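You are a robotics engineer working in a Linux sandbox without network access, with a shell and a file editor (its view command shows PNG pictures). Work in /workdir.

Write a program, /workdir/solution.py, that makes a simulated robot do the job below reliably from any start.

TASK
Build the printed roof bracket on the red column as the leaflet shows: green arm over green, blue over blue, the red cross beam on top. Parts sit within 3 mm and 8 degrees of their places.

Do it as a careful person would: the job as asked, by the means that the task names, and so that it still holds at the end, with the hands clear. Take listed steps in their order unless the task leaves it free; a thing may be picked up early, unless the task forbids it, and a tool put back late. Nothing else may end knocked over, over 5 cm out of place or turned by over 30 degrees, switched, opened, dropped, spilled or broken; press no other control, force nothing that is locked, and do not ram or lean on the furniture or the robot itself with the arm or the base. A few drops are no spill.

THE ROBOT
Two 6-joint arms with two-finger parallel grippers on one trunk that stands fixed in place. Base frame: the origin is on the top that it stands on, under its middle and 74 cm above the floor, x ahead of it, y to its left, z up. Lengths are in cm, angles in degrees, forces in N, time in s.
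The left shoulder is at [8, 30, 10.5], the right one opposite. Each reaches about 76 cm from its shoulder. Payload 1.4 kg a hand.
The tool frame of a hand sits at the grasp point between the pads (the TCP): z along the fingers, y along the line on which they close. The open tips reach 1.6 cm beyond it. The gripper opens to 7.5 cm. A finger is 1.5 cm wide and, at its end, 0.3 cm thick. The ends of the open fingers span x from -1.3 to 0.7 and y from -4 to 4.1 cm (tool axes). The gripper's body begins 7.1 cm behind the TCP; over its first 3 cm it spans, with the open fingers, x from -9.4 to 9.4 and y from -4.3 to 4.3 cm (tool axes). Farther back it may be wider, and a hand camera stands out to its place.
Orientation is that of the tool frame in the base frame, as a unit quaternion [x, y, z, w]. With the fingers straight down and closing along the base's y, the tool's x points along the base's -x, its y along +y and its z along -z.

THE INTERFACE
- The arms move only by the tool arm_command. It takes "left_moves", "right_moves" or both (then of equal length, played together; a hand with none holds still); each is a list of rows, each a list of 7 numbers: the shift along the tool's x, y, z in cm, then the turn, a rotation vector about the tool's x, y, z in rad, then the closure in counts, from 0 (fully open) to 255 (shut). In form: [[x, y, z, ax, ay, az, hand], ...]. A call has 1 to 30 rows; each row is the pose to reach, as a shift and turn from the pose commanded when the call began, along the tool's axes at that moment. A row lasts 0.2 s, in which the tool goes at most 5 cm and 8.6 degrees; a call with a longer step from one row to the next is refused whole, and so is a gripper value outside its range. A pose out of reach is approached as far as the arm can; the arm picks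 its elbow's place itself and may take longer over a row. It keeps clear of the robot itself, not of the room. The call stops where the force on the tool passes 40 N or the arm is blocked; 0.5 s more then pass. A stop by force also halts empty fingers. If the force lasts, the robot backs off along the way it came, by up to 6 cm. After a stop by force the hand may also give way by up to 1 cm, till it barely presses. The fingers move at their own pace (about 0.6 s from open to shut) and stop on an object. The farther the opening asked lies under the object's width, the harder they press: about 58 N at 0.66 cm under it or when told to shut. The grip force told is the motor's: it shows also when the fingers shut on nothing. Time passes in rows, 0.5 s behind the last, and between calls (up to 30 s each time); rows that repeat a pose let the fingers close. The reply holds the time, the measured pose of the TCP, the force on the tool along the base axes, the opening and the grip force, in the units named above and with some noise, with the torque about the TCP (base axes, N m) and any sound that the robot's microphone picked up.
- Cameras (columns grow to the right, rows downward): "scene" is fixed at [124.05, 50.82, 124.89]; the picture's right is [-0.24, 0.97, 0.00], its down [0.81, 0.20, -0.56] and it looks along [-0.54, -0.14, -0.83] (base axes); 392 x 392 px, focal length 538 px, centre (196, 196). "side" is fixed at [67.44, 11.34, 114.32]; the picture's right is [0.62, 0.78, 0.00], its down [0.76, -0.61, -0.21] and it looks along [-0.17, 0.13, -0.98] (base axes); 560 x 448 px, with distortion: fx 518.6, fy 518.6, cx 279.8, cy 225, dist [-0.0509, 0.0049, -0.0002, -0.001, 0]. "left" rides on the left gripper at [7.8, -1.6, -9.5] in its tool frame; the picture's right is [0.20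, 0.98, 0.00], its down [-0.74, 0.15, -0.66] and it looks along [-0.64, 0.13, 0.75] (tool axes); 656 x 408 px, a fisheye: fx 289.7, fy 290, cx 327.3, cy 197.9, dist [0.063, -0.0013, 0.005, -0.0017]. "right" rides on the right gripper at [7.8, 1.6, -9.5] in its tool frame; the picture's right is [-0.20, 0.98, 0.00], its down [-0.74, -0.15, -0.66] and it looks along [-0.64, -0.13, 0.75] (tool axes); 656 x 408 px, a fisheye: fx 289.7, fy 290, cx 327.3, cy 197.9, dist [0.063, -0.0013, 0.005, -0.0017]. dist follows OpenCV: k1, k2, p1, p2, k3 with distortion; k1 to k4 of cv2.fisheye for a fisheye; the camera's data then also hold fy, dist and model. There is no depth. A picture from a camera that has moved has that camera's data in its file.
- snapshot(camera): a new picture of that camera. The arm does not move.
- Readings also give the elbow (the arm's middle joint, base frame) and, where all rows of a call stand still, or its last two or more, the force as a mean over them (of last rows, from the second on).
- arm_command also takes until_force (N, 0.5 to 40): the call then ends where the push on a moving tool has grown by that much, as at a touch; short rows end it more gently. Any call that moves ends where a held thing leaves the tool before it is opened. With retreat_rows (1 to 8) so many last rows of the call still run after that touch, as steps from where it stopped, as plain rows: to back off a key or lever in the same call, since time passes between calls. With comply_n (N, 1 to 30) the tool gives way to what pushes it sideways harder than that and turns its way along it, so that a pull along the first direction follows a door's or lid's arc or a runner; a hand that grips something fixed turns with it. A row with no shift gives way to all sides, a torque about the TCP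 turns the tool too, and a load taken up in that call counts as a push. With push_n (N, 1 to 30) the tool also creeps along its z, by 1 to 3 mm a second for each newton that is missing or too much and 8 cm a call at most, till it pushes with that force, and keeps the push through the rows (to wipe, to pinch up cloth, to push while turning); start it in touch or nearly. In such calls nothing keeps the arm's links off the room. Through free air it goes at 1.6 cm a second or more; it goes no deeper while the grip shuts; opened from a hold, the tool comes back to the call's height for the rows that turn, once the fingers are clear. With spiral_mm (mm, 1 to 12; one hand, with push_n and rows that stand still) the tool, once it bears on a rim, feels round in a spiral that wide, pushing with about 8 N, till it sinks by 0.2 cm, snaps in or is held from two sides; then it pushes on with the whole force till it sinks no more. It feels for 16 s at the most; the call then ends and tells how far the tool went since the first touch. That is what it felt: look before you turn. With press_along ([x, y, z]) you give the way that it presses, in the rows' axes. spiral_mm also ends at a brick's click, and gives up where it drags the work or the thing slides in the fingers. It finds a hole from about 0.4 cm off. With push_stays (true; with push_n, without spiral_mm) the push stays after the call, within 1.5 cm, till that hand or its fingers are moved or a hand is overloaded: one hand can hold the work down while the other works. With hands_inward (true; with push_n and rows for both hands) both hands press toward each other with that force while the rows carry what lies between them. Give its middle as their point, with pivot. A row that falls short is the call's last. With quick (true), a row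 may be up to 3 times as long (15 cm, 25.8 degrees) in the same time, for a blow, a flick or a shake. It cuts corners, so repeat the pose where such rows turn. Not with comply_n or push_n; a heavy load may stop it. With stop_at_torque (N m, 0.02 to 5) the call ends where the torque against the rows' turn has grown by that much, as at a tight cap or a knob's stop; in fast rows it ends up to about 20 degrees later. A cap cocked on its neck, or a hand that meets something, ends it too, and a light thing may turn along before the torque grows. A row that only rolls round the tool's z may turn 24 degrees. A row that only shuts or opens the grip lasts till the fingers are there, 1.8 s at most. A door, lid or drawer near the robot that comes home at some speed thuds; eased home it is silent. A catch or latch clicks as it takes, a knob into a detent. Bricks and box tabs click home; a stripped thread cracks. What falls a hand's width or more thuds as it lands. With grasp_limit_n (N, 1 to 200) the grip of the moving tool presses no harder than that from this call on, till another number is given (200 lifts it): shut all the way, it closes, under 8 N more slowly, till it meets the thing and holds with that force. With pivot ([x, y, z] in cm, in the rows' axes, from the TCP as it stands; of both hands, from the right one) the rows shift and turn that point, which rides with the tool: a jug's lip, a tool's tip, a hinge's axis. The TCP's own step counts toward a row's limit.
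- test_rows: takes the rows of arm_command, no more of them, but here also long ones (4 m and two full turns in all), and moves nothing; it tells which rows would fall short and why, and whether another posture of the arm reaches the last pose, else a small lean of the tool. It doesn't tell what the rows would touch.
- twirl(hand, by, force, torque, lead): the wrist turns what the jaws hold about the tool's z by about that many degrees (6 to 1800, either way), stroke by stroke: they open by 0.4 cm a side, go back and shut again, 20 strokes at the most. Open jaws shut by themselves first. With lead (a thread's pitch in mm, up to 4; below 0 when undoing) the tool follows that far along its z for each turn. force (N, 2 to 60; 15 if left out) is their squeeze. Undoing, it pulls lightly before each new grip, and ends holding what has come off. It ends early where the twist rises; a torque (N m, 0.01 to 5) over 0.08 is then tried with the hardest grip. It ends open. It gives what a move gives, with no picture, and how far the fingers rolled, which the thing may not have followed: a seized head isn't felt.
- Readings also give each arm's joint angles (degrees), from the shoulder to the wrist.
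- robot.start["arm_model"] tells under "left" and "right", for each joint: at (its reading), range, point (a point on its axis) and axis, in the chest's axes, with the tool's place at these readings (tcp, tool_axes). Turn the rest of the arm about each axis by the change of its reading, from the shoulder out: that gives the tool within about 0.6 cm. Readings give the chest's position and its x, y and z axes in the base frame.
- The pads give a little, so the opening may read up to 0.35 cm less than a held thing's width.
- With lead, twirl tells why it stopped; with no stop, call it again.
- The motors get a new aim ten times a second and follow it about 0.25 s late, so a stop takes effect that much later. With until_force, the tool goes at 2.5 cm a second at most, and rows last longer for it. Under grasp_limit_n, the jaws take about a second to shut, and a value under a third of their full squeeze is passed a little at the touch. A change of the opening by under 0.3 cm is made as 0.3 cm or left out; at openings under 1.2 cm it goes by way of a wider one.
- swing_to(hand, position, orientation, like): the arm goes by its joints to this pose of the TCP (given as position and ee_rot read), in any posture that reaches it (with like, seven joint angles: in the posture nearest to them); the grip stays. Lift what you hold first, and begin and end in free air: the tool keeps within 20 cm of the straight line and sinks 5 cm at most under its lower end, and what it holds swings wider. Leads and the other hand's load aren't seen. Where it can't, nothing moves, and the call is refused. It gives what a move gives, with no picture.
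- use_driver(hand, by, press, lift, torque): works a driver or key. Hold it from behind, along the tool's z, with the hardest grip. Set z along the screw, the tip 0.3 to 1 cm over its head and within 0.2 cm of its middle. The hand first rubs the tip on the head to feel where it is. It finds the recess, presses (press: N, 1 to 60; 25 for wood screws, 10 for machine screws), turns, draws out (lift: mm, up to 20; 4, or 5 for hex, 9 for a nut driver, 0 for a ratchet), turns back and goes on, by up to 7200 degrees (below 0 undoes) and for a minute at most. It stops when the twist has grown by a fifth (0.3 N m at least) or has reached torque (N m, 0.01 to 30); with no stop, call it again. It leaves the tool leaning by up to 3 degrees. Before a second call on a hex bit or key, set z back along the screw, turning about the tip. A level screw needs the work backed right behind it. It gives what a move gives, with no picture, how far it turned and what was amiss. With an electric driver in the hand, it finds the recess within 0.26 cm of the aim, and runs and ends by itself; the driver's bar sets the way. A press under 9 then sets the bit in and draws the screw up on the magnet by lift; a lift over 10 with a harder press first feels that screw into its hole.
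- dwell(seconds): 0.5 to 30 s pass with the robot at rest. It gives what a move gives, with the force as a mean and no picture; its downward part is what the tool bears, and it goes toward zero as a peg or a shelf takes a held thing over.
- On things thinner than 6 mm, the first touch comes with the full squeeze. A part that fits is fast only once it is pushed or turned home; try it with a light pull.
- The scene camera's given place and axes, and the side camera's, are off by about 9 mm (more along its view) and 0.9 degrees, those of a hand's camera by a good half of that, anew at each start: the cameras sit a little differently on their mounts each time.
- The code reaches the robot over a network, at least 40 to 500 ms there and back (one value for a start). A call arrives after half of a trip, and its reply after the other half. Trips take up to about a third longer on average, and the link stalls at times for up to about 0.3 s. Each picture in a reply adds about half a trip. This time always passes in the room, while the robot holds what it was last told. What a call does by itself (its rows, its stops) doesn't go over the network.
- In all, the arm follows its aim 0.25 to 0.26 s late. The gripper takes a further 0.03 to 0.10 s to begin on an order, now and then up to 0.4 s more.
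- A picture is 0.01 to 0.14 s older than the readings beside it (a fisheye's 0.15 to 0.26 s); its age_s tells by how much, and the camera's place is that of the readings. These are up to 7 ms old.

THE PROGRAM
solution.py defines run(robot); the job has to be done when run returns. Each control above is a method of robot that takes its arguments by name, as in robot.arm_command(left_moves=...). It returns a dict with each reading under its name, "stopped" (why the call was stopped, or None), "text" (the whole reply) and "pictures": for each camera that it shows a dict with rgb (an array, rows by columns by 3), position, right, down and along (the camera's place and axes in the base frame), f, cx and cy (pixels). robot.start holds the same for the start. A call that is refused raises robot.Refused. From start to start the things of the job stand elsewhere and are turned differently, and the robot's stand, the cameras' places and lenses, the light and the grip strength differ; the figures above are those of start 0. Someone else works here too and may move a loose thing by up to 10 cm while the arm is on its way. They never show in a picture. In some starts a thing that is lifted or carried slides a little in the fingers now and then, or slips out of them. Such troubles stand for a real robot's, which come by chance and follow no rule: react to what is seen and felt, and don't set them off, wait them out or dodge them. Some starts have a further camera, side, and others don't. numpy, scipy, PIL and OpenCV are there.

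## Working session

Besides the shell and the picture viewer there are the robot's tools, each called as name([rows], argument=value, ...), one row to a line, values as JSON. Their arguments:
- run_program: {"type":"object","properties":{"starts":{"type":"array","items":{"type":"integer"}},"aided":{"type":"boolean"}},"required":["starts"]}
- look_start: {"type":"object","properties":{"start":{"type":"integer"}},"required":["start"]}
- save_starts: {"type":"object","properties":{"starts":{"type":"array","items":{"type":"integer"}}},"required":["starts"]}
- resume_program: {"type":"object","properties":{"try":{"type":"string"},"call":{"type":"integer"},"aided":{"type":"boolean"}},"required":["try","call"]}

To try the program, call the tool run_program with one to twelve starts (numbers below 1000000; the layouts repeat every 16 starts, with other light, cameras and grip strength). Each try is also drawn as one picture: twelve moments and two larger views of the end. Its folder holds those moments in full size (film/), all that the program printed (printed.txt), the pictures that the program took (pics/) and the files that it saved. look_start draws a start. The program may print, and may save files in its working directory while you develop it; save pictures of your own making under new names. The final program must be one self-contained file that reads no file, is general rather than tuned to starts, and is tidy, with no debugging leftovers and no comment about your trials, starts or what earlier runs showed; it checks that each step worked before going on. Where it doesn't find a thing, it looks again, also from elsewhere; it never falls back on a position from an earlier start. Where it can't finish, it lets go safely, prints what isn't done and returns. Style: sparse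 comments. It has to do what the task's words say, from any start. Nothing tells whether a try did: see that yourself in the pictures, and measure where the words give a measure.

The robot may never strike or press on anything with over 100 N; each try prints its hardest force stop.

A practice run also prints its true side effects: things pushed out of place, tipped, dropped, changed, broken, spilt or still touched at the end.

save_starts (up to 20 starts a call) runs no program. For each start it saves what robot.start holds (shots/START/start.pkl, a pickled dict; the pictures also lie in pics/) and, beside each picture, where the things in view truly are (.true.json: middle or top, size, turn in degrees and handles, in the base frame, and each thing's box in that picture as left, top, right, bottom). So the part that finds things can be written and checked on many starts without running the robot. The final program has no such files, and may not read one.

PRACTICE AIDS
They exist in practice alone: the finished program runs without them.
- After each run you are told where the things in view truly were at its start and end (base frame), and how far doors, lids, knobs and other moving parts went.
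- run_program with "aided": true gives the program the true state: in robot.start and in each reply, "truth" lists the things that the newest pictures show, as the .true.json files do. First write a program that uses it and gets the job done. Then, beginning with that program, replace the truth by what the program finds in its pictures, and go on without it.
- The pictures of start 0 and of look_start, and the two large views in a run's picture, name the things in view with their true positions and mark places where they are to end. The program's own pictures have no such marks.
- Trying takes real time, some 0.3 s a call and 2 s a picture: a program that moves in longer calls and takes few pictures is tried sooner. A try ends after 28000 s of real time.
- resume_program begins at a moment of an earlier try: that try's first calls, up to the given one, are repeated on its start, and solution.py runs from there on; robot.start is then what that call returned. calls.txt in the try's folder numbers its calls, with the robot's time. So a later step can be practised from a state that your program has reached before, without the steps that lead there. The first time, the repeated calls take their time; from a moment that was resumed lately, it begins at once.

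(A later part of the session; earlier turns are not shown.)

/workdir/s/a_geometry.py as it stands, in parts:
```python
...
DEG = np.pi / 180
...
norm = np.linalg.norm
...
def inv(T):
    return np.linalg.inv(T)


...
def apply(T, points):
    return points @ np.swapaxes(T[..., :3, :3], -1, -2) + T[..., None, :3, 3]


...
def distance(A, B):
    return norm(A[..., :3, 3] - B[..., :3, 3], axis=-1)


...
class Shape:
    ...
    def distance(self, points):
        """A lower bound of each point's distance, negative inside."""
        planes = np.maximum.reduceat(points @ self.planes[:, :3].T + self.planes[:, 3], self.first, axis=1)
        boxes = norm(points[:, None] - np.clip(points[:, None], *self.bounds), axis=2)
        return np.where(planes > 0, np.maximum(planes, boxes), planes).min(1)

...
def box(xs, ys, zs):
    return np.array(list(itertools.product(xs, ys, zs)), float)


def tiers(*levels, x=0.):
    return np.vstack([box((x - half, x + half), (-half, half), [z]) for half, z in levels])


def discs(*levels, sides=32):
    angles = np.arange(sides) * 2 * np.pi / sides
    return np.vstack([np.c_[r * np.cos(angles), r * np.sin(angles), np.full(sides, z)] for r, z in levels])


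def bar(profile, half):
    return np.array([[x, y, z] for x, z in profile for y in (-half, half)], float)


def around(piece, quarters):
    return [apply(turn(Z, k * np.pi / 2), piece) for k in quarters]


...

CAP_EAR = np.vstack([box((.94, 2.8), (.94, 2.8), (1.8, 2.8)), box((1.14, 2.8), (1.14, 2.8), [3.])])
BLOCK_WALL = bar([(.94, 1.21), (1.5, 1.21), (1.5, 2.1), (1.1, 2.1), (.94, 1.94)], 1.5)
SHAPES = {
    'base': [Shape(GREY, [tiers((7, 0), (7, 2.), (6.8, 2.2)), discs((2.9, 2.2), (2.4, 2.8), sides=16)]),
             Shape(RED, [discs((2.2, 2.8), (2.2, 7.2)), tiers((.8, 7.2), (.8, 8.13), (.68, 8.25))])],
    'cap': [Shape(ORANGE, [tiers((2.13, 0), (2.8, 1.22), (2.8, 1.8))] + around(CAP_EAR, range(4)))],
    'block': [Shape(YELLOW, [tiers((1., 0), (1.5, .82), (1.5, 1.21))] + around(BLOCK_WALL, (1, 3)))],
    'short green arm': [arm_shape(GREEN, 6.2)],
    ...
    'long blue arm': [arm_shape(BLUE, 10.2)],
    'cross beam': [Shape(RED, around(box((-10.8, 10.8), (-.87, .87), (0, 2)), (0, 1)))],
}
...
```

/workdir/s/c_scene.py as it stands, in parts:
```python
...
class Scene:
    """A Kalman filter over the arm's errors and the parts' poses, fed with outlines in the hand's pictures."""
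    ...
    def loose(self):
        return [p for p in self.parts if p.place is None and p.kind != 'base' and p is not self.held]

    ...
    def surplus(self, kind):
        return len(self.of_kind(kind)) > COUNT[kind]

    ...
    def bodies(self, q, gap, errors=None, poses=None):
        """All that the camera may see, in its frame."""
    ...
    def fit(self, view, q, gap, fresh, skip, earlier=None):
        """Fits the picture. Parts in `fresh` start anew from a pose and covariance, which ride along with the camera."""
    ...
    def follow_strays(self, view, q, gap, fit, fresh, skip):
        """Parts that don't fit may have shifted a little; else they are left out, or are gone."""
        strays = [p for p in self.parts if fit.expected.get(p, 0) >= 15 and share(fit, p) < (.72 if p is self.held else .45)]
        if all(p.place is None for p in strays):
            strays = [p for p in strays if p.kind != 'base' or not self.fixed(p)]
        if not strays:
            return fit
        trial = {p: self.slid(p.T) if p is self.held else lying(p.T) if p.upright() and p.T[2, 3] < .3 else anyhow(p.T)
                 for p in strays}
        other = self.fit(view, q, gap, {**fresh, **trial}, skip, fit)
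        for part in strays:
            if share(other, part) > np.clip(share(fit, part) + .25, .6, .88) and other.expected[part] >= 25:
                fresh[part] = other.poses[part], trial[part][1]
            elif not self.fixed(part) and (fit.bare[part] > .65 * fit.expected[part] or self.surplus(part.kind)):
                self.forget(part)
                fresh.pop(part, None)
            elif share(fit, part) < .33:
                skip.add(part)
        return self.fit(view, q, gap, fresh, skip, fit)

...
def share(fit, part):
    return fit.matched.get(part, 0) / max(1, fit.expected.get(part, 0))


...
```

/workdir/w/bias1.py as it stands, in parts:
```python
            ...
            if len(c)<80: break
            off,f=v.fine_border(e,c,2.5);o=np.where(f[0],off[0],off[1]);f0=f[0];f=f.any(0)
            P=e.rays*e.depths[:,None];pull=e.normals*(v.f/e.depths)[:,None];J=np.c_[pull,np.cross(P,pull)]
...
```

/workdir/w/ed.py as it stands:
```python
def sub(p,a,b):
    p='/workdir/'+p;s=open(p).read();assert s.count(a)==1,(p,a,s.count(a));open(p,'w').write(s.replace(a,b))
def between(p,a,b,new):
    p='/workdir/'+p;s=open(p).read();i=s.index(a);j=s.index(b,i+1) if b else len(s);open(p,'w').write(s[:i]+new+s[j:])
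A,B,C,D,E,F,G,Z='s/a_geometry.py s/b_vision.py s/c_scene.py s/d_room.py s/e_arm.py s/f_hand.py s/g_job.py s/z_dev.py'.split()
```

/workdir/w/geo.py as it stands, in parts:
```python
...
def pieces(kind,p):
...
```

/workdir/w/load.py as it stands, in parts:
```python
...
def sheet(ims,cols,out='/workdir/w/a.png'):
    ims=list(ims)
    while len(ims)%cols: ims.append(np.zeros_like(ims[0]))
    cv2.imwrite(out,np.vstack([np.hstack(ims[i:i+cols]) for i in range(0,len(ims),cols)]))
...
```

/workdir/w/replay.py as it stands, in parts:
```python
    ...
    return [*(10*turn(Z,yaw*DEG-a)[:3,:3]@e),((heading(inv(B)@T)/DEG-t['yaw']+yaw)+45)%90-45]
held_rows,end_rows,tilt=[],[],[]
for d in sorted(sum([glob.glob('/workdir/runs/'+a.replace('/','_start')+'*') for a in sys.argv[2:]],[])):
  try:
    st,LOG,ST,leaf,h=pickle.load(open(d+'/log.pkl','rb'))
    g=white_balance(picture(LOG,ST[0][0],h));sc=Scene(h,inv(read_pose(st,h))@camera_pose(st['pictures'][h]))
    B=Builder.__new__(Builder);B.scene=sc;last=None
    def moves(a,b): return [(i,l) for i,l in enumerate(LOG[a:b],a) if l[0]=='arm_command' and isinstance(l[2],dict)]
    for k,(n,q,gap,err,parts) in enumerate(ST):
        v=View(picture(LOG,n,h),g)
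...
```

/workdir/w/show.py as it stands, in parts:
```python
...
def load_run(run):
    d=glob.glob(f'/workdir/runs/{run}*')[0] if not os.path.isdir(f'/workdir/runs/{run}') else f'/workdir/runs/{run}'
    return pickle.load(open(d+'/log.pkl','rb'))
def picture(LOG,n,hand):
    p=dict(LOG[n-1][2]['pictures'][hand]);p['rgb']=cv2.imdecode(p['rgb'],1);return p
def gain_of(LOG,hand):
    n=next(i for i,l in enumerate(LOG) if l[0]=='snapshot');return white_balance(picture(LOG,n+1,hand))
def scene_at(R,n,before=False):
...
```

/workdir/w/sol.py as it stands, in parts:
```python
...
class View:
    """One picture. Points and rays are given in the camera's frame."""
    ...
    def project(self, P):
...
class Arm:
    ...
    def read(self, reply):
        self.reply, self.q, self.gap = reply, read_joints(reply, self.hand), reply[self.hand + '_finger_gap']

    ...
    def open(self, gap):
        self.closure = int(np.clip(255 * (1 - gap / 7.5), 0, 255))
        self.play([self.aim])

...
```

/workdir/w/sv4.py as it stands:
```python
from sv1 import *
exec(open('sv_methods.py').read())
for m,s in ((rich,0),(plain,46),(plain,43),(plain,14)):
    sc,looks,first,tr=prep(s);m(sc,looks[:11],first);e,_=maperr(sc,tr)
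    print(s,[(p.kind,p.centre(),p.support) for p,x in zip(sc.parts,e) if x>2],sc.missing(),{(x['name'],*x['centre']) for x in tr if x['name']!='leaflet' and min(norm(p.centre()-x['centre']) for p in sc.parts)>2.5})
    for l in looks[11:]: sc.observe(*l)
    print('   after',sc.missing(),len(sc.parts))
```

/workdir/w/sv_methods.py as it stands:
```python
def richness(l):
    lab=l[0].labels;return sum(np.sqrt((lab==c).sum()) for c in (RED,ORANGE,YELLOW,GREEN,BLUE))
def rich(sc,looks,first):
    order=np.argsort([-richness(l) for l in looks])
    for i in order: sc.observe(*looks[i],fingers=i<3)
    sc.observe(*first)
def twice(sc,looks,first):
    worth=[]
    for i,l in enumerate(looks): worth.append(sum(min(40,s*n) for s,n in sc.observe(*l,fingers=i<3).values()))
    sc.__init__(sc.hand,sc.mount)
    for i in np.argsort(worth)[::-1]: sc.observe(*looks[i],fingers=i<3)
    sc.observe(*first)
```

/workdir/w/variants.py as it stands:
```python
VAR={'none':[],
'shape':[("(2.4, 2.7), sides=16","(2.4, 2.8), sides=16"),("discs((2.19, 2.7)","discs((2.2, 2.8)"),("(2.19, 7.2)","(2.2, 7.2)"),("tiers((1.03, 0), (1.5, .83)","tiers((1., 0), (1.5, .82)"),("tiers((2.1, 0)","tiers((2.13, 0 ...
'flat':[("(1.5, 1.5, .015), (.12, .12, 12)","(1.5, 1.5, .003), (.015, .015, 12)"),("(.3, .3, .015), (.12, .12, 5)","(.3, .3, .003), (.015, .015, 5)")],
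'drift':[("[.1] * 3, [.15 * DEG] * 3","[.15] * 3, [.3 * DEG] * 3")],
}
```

View /workdir/w/a.png

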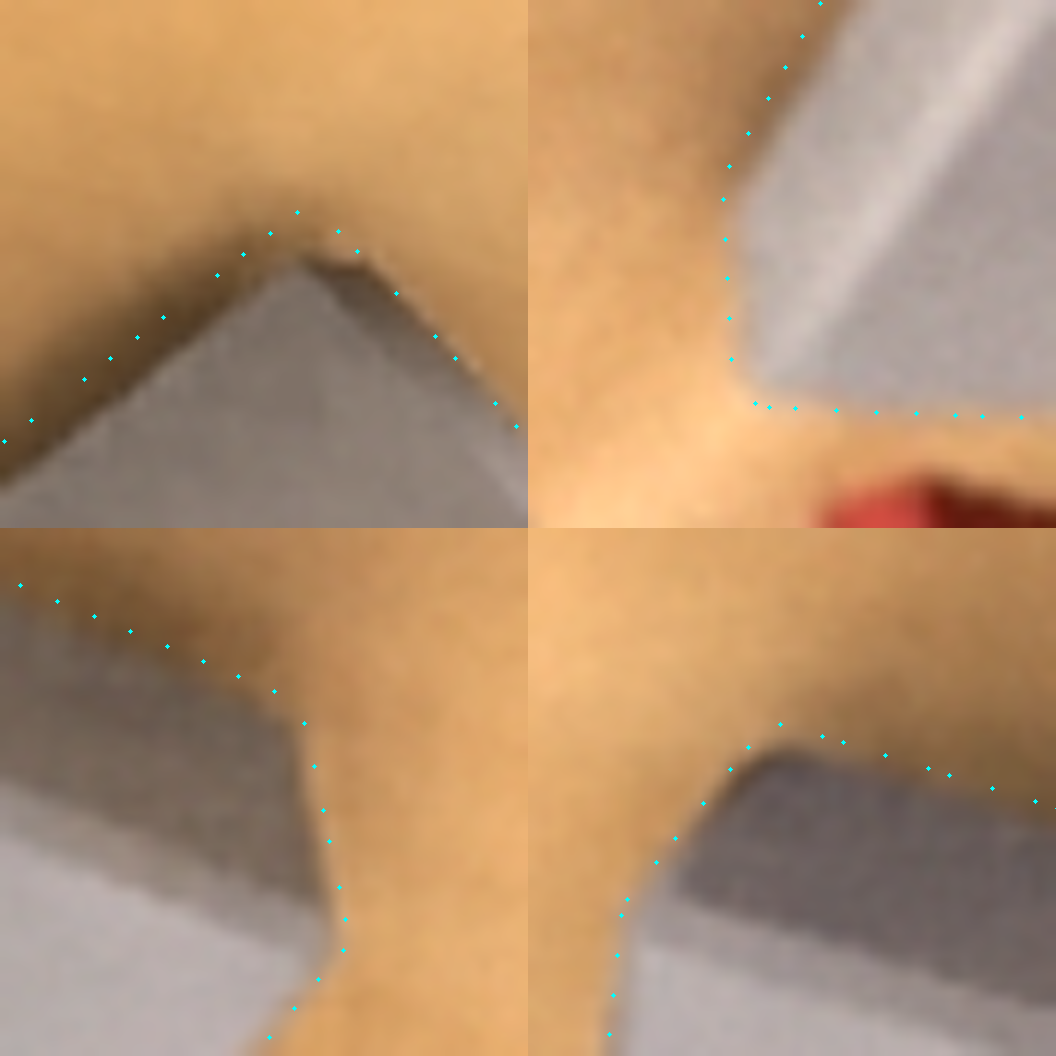

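```bash
cd /workdir/w && python - <<'EOF'
from ed import *
sub(A,'''def bar(profile''','''def bevelled(x, y, height, bevel):
    return np.vstack([box((a - x, x - a), (b - y, y - b), (c, height - c)) for a, b, c in bevel * (1 - np.eye(3))])


def bar(profile''')
sub(A,"tiers((7, 0), (7, 2.), (6.8, 2.2))","bevelled(7, 7, 2.2, .25)")
s=open('bias1.py').read()
a=s.index("            r=o-J@x\n")
s=s[:a]+"""            K=np.zeros((len(o),400));K[:,0]=1
            for i in np.unique(e.body):
                m=np.flatnonzero(e.body==i);T=b[i].T;sh=b[i].shape;L=apply(inv(T),P[m]);N=pull[m]@T[:3,:3]/10
                tg=sh.tangents[norm(L[:,None]-sh.points,axis=2).argmin(1)];kind=b[i].part.kind.split()[-1]
                for k,l,nn,t in zip(m,L,N,tg):
                    rad=norm(l[:2])
                    if kind=='base' and 2.1<rad<3: key=('col',round(rad,1),round(l[2],2) if abs(t[2])<.1 else -1);u=np.r_[l[:2]/rad,0]
                    elif abs(t[2])<.01 and abs(t[:2]).max()>.99:
                        j=abs(t[:2]).argmin();u=np.eye(3)[j]*np.sign(l[j]);key=(kind+('xy'[j] if kind=='block' else ''),round(abs(l[j]),2),round(l[2],2)+0.)
                    elif abs(t[2])>.99: u=np.r_[np.sign(l[:2]),0];key=(kind+'V',round(abs(l[:2]).max(),2),-1)
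                    else: continue
                    j=KEYS.setdefault(key,1+2*len(KEYS));K[k,j]=nn@u;K[k,j+1]=nn[2];CNT[key]+=w[k]
            A=np.c_[J,K];Hh=A.T@(A*w[:,None]);bb=A.T@(w*o);Hh[:6,:6]+=.25*np.diag([4]*3+[1/(.5*DEG)**2]*3);S=Hh[6:,:6]@inv(Hh[:6,:6])
            HH=HH+Hh[6:,6:]-S@Hh[:6,6:];BB=BB+bb[6:]-S@bb[:6]
Cv=inv(HH/.25/8+np.eye(400)/.5**2);x=Cv@BB/.25/8;sd=np.sqrt(np.diag(Cv));print('blur %.2f'%x[0])
for k,j in sorted(KEYS.items()):
    if CNT[k]>250: print(k[0],k[1],k[2],int(CNT[k]),'lat %.2f z %.2f (sd %.2f %.2f)'%(x[j],x[j+1],sd[j],sd[j+1]))
"""
s=s.replace("rows=[]","HH=BB=0;KEYS={};CNT=Counter()").replace("e,c,2.5)","e,c,3.5 if it==0 else 2.5)")
open('shapefit.py','w').write(s)
EOF
python shapefit.py 024 025
```

```text
blur 0.02
arm 0.9 0.0 3963 lat -0.10 z -0.06 (sd 0.03 0.04)
arm 0.9 2.41 12717 lat 0.03 z 0.01 (sd 0.02 0.04)
arm 5.72 0.52 301 lat 0.10 z 0.39 (sd 0.20 0.21)
arm 6.2 1.29 426 lat -0.22 z -0.29 (sd 0.15 0.31)
arm 6.2 2.41 842 lat 0.07 z -0.02 (sd 0.08 0.11)
arm 9.72 0.52 331 lat 0.34 z 0.81 (sd 0.26 0.32)
arm 10.2 2.41 542 lat -0.04 z 0.04 (sd 0.13 0.12)
armV 0.95 -1 321 lat -0.16 z 0.00 (sd 0.08 0.50)
armV 6.2 -1 1265 lat 0.03 z 0.00 (sd 0.03 0.50)
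armV 10.2 -1 932 lat 0.00 z 0.00 (sd 0.03 0.50)
base 6.75 0.0 3889 lat -0.58 z 0.32 (sd 0.25 0.17)
base 6.75 2.2 6173 lat 0.45 z -0.18 (sd 0.17 0.11)
base 7.0 0.25 9936 lat -0.18 z 0.41 (sd 0.06 0.12)
base 7.0 1.95 16412 lat -0.14 z 0.35 (sd 0.04 0.11)
baseV 7.0 -1 1596 lat 0.12 z 0.00 (sd 0.03 0.50)
beam 0.87 0.0 2283 lat -0.11 z 0.38 (sd 0.05 0.07)
beam 0.87 2.0 4698 lat 0.06 z -0.23 (sd 0.05 0.06)
beam 10.8 2.0 386 lat -0.18 z -0.20 (sd 0.14 0.15)
beamV 10.8 -1 639 lat -0.13 z -0.00 (sd 0.04 0.50)
blockV 1.5 -1 5714 lat -0.00 z 0.00 (sd 0.01 0.50)
blockx 1.0 0.0 889 lat -0.25 z 0.04 (sd 0.13 0.15)
blockx 1.5 0.82 1778 lat -0.07 z -0.07 (sd 0.04 0.14)
blockx 1.5 1.21 2079 lat 0.01 z -0.05 (sd 0.05 0.06)
blockx 1.5 2.1 1661 lat -0.05 z -0.01 (sd 0.05 0.07)
blocky 0.94 1.94 1236 lat 0.22 z 0.08 (sd 0.06 0.10)
blocky 1.0 0.0 3041 lat -0.13 z 0.02 (sd 0.08 0.07)
blocky 1.1 2.1 2418 lat -0.04 z -0.11 (sd 0.15 0.11)
blocky 1.5 0.82 2386 lat 0.00 z 0.06 (sd 0.03 0.11)
blocky 1.5 2.1 5828 lat 0.02 z -0.04 (sd 0.02 0.05)
cap 0.94 2.8 635 lat 0.12 z 0.19 (sd 0.10 0.15)
cap 1.14 3.0 495 lat -0.46 z -0.22 (sd 0.18 0.12)
cap 2.13 0.0 1188 lat -0.20 z 0.07 (sd 0.09 0.08)
cap 2.8 1.22 652 lat -0.11 z -0.22 (sd 0.09 0.27)
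cap 2.8 1.8 469 lat 0.14 z -0.13 (sd 0.07 0.16)
cap 2.8 3.0 3982 lat 0.07 z -0.07 (sd 0.03 0.06)
capV 2.8 -1 1572 lat 0.02 z -0.00 (sd 0.03 0.50)
col 2.2 -1 4553 lat -0.08 z -0.00 (sd 0.02 0.50)
col 2.2 2.8 1597 lat -0.27 z 0.89 (sd 0.05 0.12)
col 2.2 7.2 630 lat -0.22 z -0.16 (sd 0.08 0.10)
```

```bash
cd /workdir/w && python - <<'EOF'
from ed import *
between(A,'def bevelled','def bar(profile','')
sub(A,"bevelled(7, 7, 2.2, .25)","PLATE")
sub(A,"CAP_EAR = ","PLATE = np.vstack([tiers((6.7, 0), (6.8, 2.2))] + around(box((-7, 7), (-6.8, 6.8), (.3, 2.)), (0, 1)))\nCAP_EAR = ")
sub(A,"(2.4, 2.8), sides=16","(2.4, 2.9), sides=16");sub(A,"discs((2.2, 2.8), (2.2, 7.2))","discs((2.19, 2.9), (2.19, 7.2))")
sub(A,"tiers((2.13, 0)","tiers((2.1, 0)");sub(A,"(-.87, .87), (0, 2))","(-.87, .87), (.03, 1.97))");sub(A,"box((1.14, 2.8), (1.14, 2.8)","box((1.1, 2.8), (1.1, 2.8)")
EOF
python shapefit.py 024 025 | grep "base\|col\|beam"; (V=1 python replay.py none 025/4 025/50 > r_1.txt 2>&1) & V=1 python replay.py none 025/5{2,3,4,5,6} > r_2.txt 2>&1; wait; cat r_1.txt r_2.txt
```

```text
base 6.7 0.0 3912 lat -0.28 z 0.36 (sd 0.24 0.17)
base 6.8 2.2 6451 lat 0.07 z -0.02 (sd 0.17 0.11)
base 7.0 0.3 10193 lat -0.12 z 0.18 (sd 0.05 0.12)
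base 7.0 2.0 16358 lat -0.12 z 0.10 (sd 0.04 0.11)
baseV 7.0 -1 1894 lat 0.04 z -0.00 (sd 0.03 0.50)
beam 0.87 0.03 2808 lat -0.10 z 0.17 (sd 0.05 0.07)
beam 0.87 1.97 4877 lat 0.06 z 0.08 (sd 0.05 0.06)
beam 10.8 0.03 262 lat -0.10 z 0.39 (sd 0.13 0.21)
beam 10.8 1.97 391 lat -0.16 z 0.08 (sd 0.14 0.15)
beamV 10.8 -1 632 lat -0.11 z -0.00 (sd 0.04 0.50)
col 2.2 -1 4480 lat 0.03 z 0.00 (sd 0.02 0.50)
col 2.2 2.9 2111 lat -0.04 z 0.73 (sd 0.05 0.11)
col 2.2 7.2 664 lat -0.07 z -0.25 (sd 0.07 0.09)
025_start44 [-0.53 -0.34  0.67  0.35] [0.1  0.18 0.29]
025_start45 [-0.89 -0.13  0.89 -0.63] [0.05 0.06 0.38]
025_start48 [ 0.07  0.09  0.81 -0.09] [-0.01  0.12  0.26]
025_start49 [-0.45  0.6   0.81  0.15] [-0.04  0.11  0.33]
025_start50 [-0.4   0.42  0.89  0.47] [-0.02  0.08  0.35]
== none tilt/z [0.02 0.11 0.32] [0.05 0.04 0.04]
held short [-0.5  0.   0.5]±[0.4 0.5 0.6] | long [0.1 0.2 1.1]±[0.9 0.6 1.3] | up [-0.6  0.3  0.5]±[0.8 0.7 0.5] | X [-0.4  0.1  0.2]±[0.3 0.5 0.3]
end short [-0.5  0.2 -0.4]±[0.5 0.4 0.5] | long [-0.6 -0.   0.9]±[0.3 0.5 0.4] | up [-0.4  0.2  0.8]±[0.6 0.6 0.3] | X [-0.5  0.2  0.5]±[0.4 0.4 0.1]
025_start52 [-0.61 -0.09  1.06  0.28] [-0.08  0.1   0.31]
025_start53 [-0.68  0.25  0.83 -0.41] [0.03 0.07 0.27]
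025_start54 [-0.09 -0.18  0.78 -0.45] [0.1  0.33 0.28]
025_start55 [ 0.34 -0.23  0.86  0.35] [0.02 0.22 0.32]
025_start56 [-1.31  0.15  0.88 -0.91] [0.01 0.18 0.52]
== none tilt/z [0.01 0.18 0.34] [0.06 0.09 0.09]
held short [-0.2  0.2  0.1]±[0.8 0.6 0.5] | long [-0.6 -0.1  0. ]±[0.7 0.6 0.4] | up [-0.4 -0.4  0.5]±[0.7 0.8 0.5] | X [-0.6  0.1  0.3]±[0.8 0.5 0.5]
end short [-0.6  0.1 -0. ]±[0.5 0.4 0.4] | long [-0.6 -0.1  0.9]±[0.6 0.4 0.3] | up [-0.4 -0.   1. ]±[0.7 0.7 0.4] | X [-0.4  0.1  0.6]±[0.6 0.3 0.1]
```

```bash
cd /workdir/w && python - <<'EOF'
from ed import *
sub(A,"tiers((6.7, 0), (6.8, 2.2))] + around(box((-7, 7), (-6.8, 6.8), (.3, 2.))","tiers((6.6, 0), (6.8, 2.2))] + around(box((-7, 7), (-6.8, 6.8), (.4, 2.))")
sub(A,"(2.4, 2.9), sides=16","(2.4, 3.), sides=16");sub(A,"discs((2.19, 2.9)","discs((2.19, 3.)")
EOF
python shapefit.py 024 025 | grep "base\|col\|blur"; cat > z2.py <<'EOF'
from show import *
ims=[]
for run,n,(x,y) in (('025_start52',62,(545,235)),('025_start56',664,(540,185))):
    R=load_run(run);g=gain_of(R[1],R[4]);sc,q,gap=scene_at(R,n);v=View(picture(R[1],n,R[4]),g);s=5;r=56
    im=cv2.resize(np.clip(v.image*1.3,0,255).astype(np.uint8)[y-r:y+r,x-r:x+r,::-1],None,fx=s,fy=s,interpolation=cv2.INTER_CUBIC)
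    b=sc.bodies(q,gap);i=[i for i,z in enumerate(b) if z.shape is SHAPES['base'][0]][0]
    for (u,w) in v.project(apply(b[i].T,b[i].shape.pieces[1])): cv2.circle(im,(int((u-x+r+.5)*s),int((w-y+r+.5)*s)),2,(255,255,0),-1)
    ims.append(im)
sheet(ims,2)
EOF
python z2.py
```

```text
blur -0.01
base 6.6 0.0 3943 lat 0.15 z 0.48 (sd 0.23 0.16)
base 6.8 2.2 6396 lat 0.11 z 0.02 (sd 0.16 0.10)
base 7.0 0.4 10265 lat -0.15 z -0.38 (sd 0.05 0.11)
base 7.0 2.0 16361 lat -0.16 z 0.18 (sd 0.04 0.10)
baseV 7.0 -1 1899 lat -0.01 z 0.00 (sd 0.03 0.50)
col 2.2 -1 4491 lat 0.02 z -0.00 (sd 0.02 0.50)
col 2.2 3.0 2506 lat -0.02 z 0.21 (sd 0.05 0.09)
col 2.2 7.2 736 lat -0.08 z -0.19 (sd 0.07 0.09)
```

View /workdir/w/a.png

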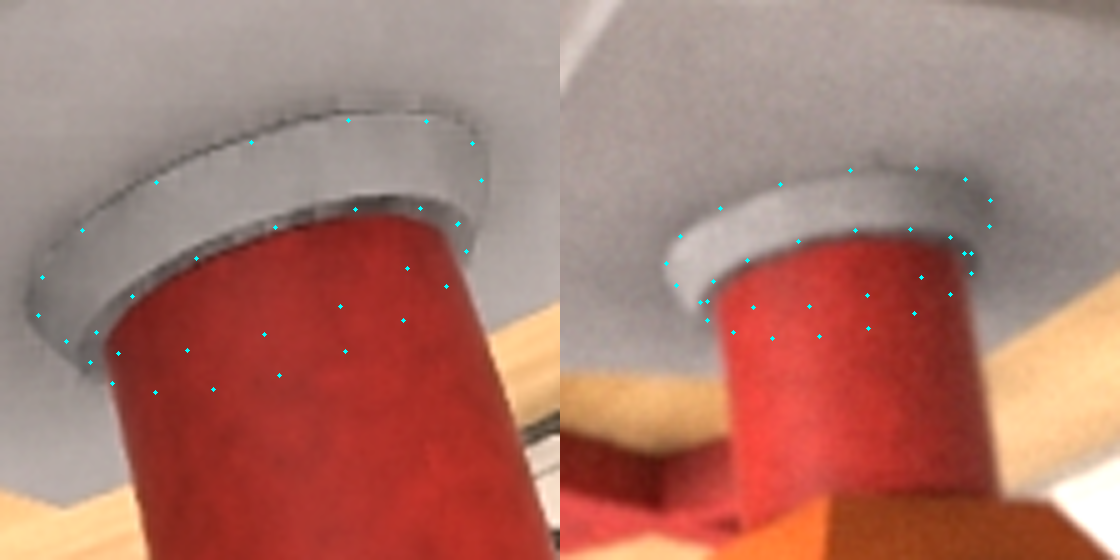

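```bash
cd /workdir/w && python - <<'EOF'
from ed import *
sub(A,"(.4, 2.))","(.35, 2.))");sub(A,"discs((2.9, 2.2), (2.4, 3.)","discs((3., 2.2), (2.45, 3.)")
EOF
(V=1 python replay.py none 025 > r_1.txt 2>&1) & V=1 python replay.py none 024/{38,40,41,42,43,47,51} > r_2.txt 2>&1; wait; cat r_1.txt r_2.txt
```

```text
Still running in the background as job /tmp/bash_jobs.1000/e1283d049721 (pid 5771).
```

```bash
cd /workdir/w && cat r_1.txt r_2.txt
```

```text
025_start44 [-0.32 -0.22  0.77  0.33] [0.02 0.11 0.13]
025_start45 [-0.53 -0.29  0.94 -0.67] [-0.04  0.1   0.24]
025_start48 [ 0.4   0.13  0.88 -0.1 ] [-0.1   0.11  0.11]
025_start49 [-0.19  0.64  1.    0.15] [-0.09  0.05  0.18]
025_start50 [-0.14  0.45  0.99  0.47] [-0.07  0.07  0.22]
025_start52 [-0.51  0.02  1.16  0.3 ] [-0.07  0.01  0.22]
025_start53 [-0.51  0.22  0.91 -0.44] [-0.04  0.08  0.08]
025_start54 [ 0.24  0.07  1.02 -0.43] [-0.01  0.2   0.13]
025_start55 [ 0.53 -0.13  0.94  0.3 ] [-0.06  0.15  0.17]
025_start56 [-0.62  0.23  0.95 -0.74] [-0.14  0.14  0.24]
== none tilt/z [-0.06  0.1   0.17] [0.04 0.05 0.05]
held short [-0.1  0.2  0.2]±[0.6 0.5 0.5] | long [0.  0.  0.8]±[0.8 0.6 1.4] | up [-0.2  0.   0.6]±[0.7 0.7 0.5] | X [-0.2  0.2  0.3]±[0.5 0.4 0.4]
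end short [-0.4  0.2 -0. ]±[0.5 0.4 0.4] | long [-0.3  0.   1. ]±[0.5 0.4 0.3] | up [-0.1  0.1  1. ]±[0.7 0.6 0.3] | X [-0.2  0.2  0.7]±[0.4 0.3 0.1]
024_start38 [ 0.55  0.15  0.94 -0.38] [-0.1   0.1   0.11]
024_start40 [0.17 0.1  1.13 0.24] [-0.12  0.04  0.19]
024_start41 [ 0.56 -0.03  1.04  0.57] [-0.1   0.11  0.1 ]
024_start42 [ 0.39  0.16  0.78 -0.2 ] [0.09 0.14 0.1 ]
024_start43 [ 0.28 -0.2   0.82 -0.19] [-0.03  0.09  0.18]
024_start47 [ 0.17 -0.47  1.09 -0.17] [-0.11  0.06  0.11]
024_start51 [-0.78 -0.58  0.99 -0.34] [0.08 0.16 0.09]
== none tilt/z [-0.04  0.1   0.13] [0.08 0.04 0.04]
held short [0.3 0.1 0.2]±[0.7 0.5 0.8] | long [0.2 0.1 0.3]±[0.7 0.5 0.5] | up [ 0.1 -0.2  0.5]±[0.7 0.6 0.5] | X [ 0.1 -0.2  0.3]±[0.4 0.3 0.4]
end short [-0.1 -0.3 -0. ]±[0.4 0.4 0.3] | long [ 0.  -0.1  1. ]±[0.5 0.5 0.2] | up [ 0.2 -0.1  1.1]±[0.8 0.6 0.4] | X [ 0.3 -0.2  0.6]±[0.5 0.5 0.1]
```

```bash
cd /workdir/w && python - <<'EOF'
from ed import *
sub(C,"""        strays = [p for p in self.parts if fit.expected.get(p, 0) >= 15 and share(fit, p) < (.72 if p is self.held else .45)]
""","""        distinct = [self.held] + [p for p in self.loose() if p.kind != 'block' and fit.expected.get(p, 0) >= 40]
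        strays = [p for p in self.parts if fit.expected.get(p, 0) >= 15 and share(fit, p) < (.72 if p in distinct else .45)]
""")
sub(C,"""            if share(other, part) > np.clip""","""            gone = fit.bare[part] > (.2 if part in distinct else .65) * fit.expected[part]
            if share(other, part) > np.clip""")
sub(C,"(fit.bare[part] > .65 * fit.expected[part] or self.surplus(part.kind))","(gone or self.surplus(part.kind))")
s=open('replay.py').read()
s=s.replace("held_rows,end_rows,tilt=[],[],[]","""held_rows,end_rows,tilt=[],[],[]
_f=Scene.follow_strays
def _fs(s,v,q,gap,fit,fresh,skip):
    before=[p for p in s.loose() if p.kind!='block' and fit.expected.get(p,0)>=40 and share(fit,p)<.72];r=_f(s,v,q,gap,fit,fresh,skip)
    if os.environ.get('S'):
        for p in before: print('  ',d[-11:],n,p.kind,'%.2f/%d bare %d'%(share(fit,p),fit.expected[p],fit.bare[p]),'GONE' if p not in s.parts else 'moved %.1f'%distance(r.poses[p],fit.poses[p]) if p in fresh else '')
    return r
Scene.follow_strays=_fs""")
open('replay.py','w').write(s)
EOF
(S=1 timeout 560 python replay.py none 025/{45,49,50,53,55,56} 023/41 > r_1.txt 2>&1) & (python sv4.py; S=1 timeout 500 python replay.py none 024/{41,42,43,51} 023/46) > r_2.txt 2>&1; wait; cat r_1.txt r_2.txt
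```

```text
   023_start41 14 short green arm 0.58/59 bare 0 
   023_start41 319 short green arm 0.49/67 bare 0 
   025_start45 29 short blue arm 0.63/71 bare 0 
   025_start45 37 long blue arm 0.67/96 bare 0 
   025_start45 45 long blue arm 0.61/87 bare 0 
   025_start45 309 short blue arm 0.62/73 bare 0 moved 0.1
   025_start45 501 long blue arm 0.51/71 bare 0 
   025_start49 72 long blue arm 0.67/88 bare 0 
   025_start49 79 long blue arm 0.67/84 bare 0 
   025_start49 162 cross beam 0.00/229 bare 194 GONE
   025_start50 24 long blue arm 0.70/61 bare 0 
   025_start50 258 long green arm 0.70/83 bare 0 
   025_start53 18 long green arm 0.71/45 bare 0 
   025_start53 174 long blue arm 0.59/58 bare 0 
   025_start53 371 short blue arm 0.51/72 bare 0 
   025_start53 529 long blue arm 0.67/115 bare 0 
   025_start53 535 long blue arm 0.65/133 bare 0 
   025_start53 571 long blue arm 0.60/75 bare 0 
   025_start55 71 long green arm 0.68/65 bare 0 
   025_start55 78 long green arm 0.68/68 bare 0 
   025_start55 219 short green arm 0.64/66 bare 0 
   025_start55 249 long blue arm 0.59/169 bare 0 
   025_start55 249 short blue arm 0.15/86 bare 62 GONE
   025_start55 269 short blue arm 0.63/70 bare 0 
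   025_start55 435 long blue arm 0.65/124 bare 0 
   025_start55 476 long blue arm 0.60/155 bare 0 
   025_start56 27 long blue arm 0.59/86 bare 0 
   025_start56 43 long blue arm 0.57/96 bare 0 
   025_start56 231 short green arm 0.59/73 bare 0 
   025_start56 286 short green arm 0.70/74 bare 0 
   025_start56 318 short blue arm 0.64/76 bare 0 
   025_start56 467 long green arm 0.59/143 bare 0 
   025_start56 467 long blue arm 0.55/128 bare 0 
   025_start56 478 long green arm 0.59/130 bare 0 moved 0.1
   025_start56 501 long green arm 0.60/144 bare 0 
   025_start56 501 long blue arm 0.54/125 bare 0 
== none tilt/z [-0.07  0.1   0.17] [0.04 0.04 0.07]
held short [-0.1  0.1  0.4]±[0.7 0.6 0.9] | long [-0.2 -0.2  0.5]±[0.7 0.7 0.6] | up [-0.3  0.1  0.6]±[0.6 0.8 0.5] | X [-0.2  0.2  0.4]±[0.6 0.4 0.4]
end short [-0.3  0.2 -0. ]±[0.7 0.5 0.4] | long [-0.2  0.2  0.9]±[0.7 0.4 0.4] | up [-0.2  0.2  1. ]±[0.7 0.6 0.3] | X [-0.3  0.4  0.7]±[0.4 0.3 0.1]
0 [('short blue arm', array([33.03, 22.78,  1.56]), 294)] ['long blue arm'] {('column base', 45.7, 35.3, 4.1), ('long blue arm', 32.1, 19.0, 1.6)}
   after ['long blue arm'] 15
46 [] [] {('column base', 45.6, 26.9, 4.1)}
   after [] 15
43 [('long green arm', array([34.62, -9.6 ,  1.54]), 240)] ['short green arm', 'short blue arm'] {('short blue arm', 2.5, -17.8, 1.6), ('long green arm', 29.4, -5.7, 1.6), ('short green arm', 42.7, -18.8, 1.6), ('column base', 35.7, -30.5, 4.1)}
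   after ['short green arm', 'short blue arm'] 13
14 [] [] {('column base', 45.6, 26.9, 4.1)}
   after [] 15
   023_start46 14 long green arm 0.15/61 bare 0 
   023_start46 226 short green arm 0.60/75 bare 0 
   023_start46 235 long green arm 0.70/237 bare 0 
   023_start46 235 short green arm 0.06/111 bare 1 moved 0.5
   023_start46 419 long blue arm 0.67/119 bare 0 
   023_start46 423 long blue arm 0.57/128 bare 0 
   023_start46 455 long blue arm 0.52/71 bare 0 moved 0.3
   024_start41 14 short green arm 0.56/59 bare 0 
   024_start41 116 cross beam 0.04/147 bare 132 GONE
   024_start41 298 short green arm 0.59/70 bare 0 
   024_start41 496 long blue arm 0.59/94 bare 0 
   024_start41 534 long blue arm 0.65/72 bare 0 
   024_start42 99 short green arm 0.46/70 bare 0 
   024_start42 130 short blue arm 0.51/72 bare 0 
   024_start42 351 long blue arm 0.44/75 bare 0 
   024_start42 547 cross beam 0.30/306 bare 7 
   024_start43 14 long green arm 0.70/67 bare 1 
   024_start43 20 long green arm 0.56/90 bare 11 
   024_start43 24 long green arm 0.62/53 bare 7 
   024_start43 29 long green arm 0.46/118 bare 21 
   024_start43 33 long green arm 0.53/105 bare 12 
   024_start43 36 long green arm 0.33/46 bare 10 GONE
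   024_start43 44 long green arm 0.14/80 bare 28 GONE
   024_start43 47 long green arm 0.62/81 bare 7 
   024_start43 78 short blue arm 0.00/109 bare 0 
   024_start43 82 short blue arm 0.00/81 bare 0 
   024_start43 117 short green arm 0.67/69 bare 0 
   024_start43 125 long green arm 0.45/93 bare 33 GONE
   024_start43 142 cross beam 0.56/59 bare 0 
   024_start43 343 long blue arm 0.65/66 bare 0 
   024_start51 27 cap 0.00/44 bare 0 
   024_start51 58 cap 0.12/41 bare 0 
   024_start51 162 short blue arm 0.58/59 bare 0 
== none tilt/z [-0.01  0.1   0.14] [0.08 0.05 0.07]
held short [0.1 0.1 0.1]±[0.7 0.5 0.6] | long [0.4 0.3 0. ]±[0.9 0.4 0.8] | up [ 0.  -0.   0.6]±[0.7 0.6 0.5] | X [-0.1 -0.1  0.3]±[0.2 0.5 0.3]
end short [-0.3 -0.2  0. ]±[0.4 0.5 0.3] | long [-0.1  0.   0.9]±[0.6 0.6 0.3] | up [0.1 0.  1.1]±[0.8 0.5 0.4] | X [ 0.1 -0.   0.6]±[0.5 0.7 0.1]
```

```bash
cd /workdir && ls && cat s/build.sh && wc -l s/*.py
```

```text
pics
runs
s
s_014
s_015
s_017
s_023
s_024
s_025
shots
solution.py
start0
w
#!/bin/bash
# build.sh [final] : concatenates the modules into solution.py (with the dev hooks unless "final")
cd /workdir
python - "$@" <<'PY'
import glob,sys
src='\n\n\n'.join(open(f).read().rstrip('\n') for f in sorted(glob.glob('s/[a-y]_*.py')))+'\n'
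for extra in sys.argv[1:]:
    if extra!='final': src+='\n\n'+open(extra).read()
if 'final' not in sys.argv: src+=open('s/z_dev.py').read()
compile(src,'solution.py','exec');open('solution.py','w').write(src);print(src.count('\n'),'lines')
PY
   310 s/a_geometry.py
   318 s/b_vision.py
   455 s/c_scene.py
   292 s/d_room.py
    83 s/e_arm.py
   386 s/f_hand.py
   615 s/g_job.py
    82 s/z_dev.py
  2541 total
```

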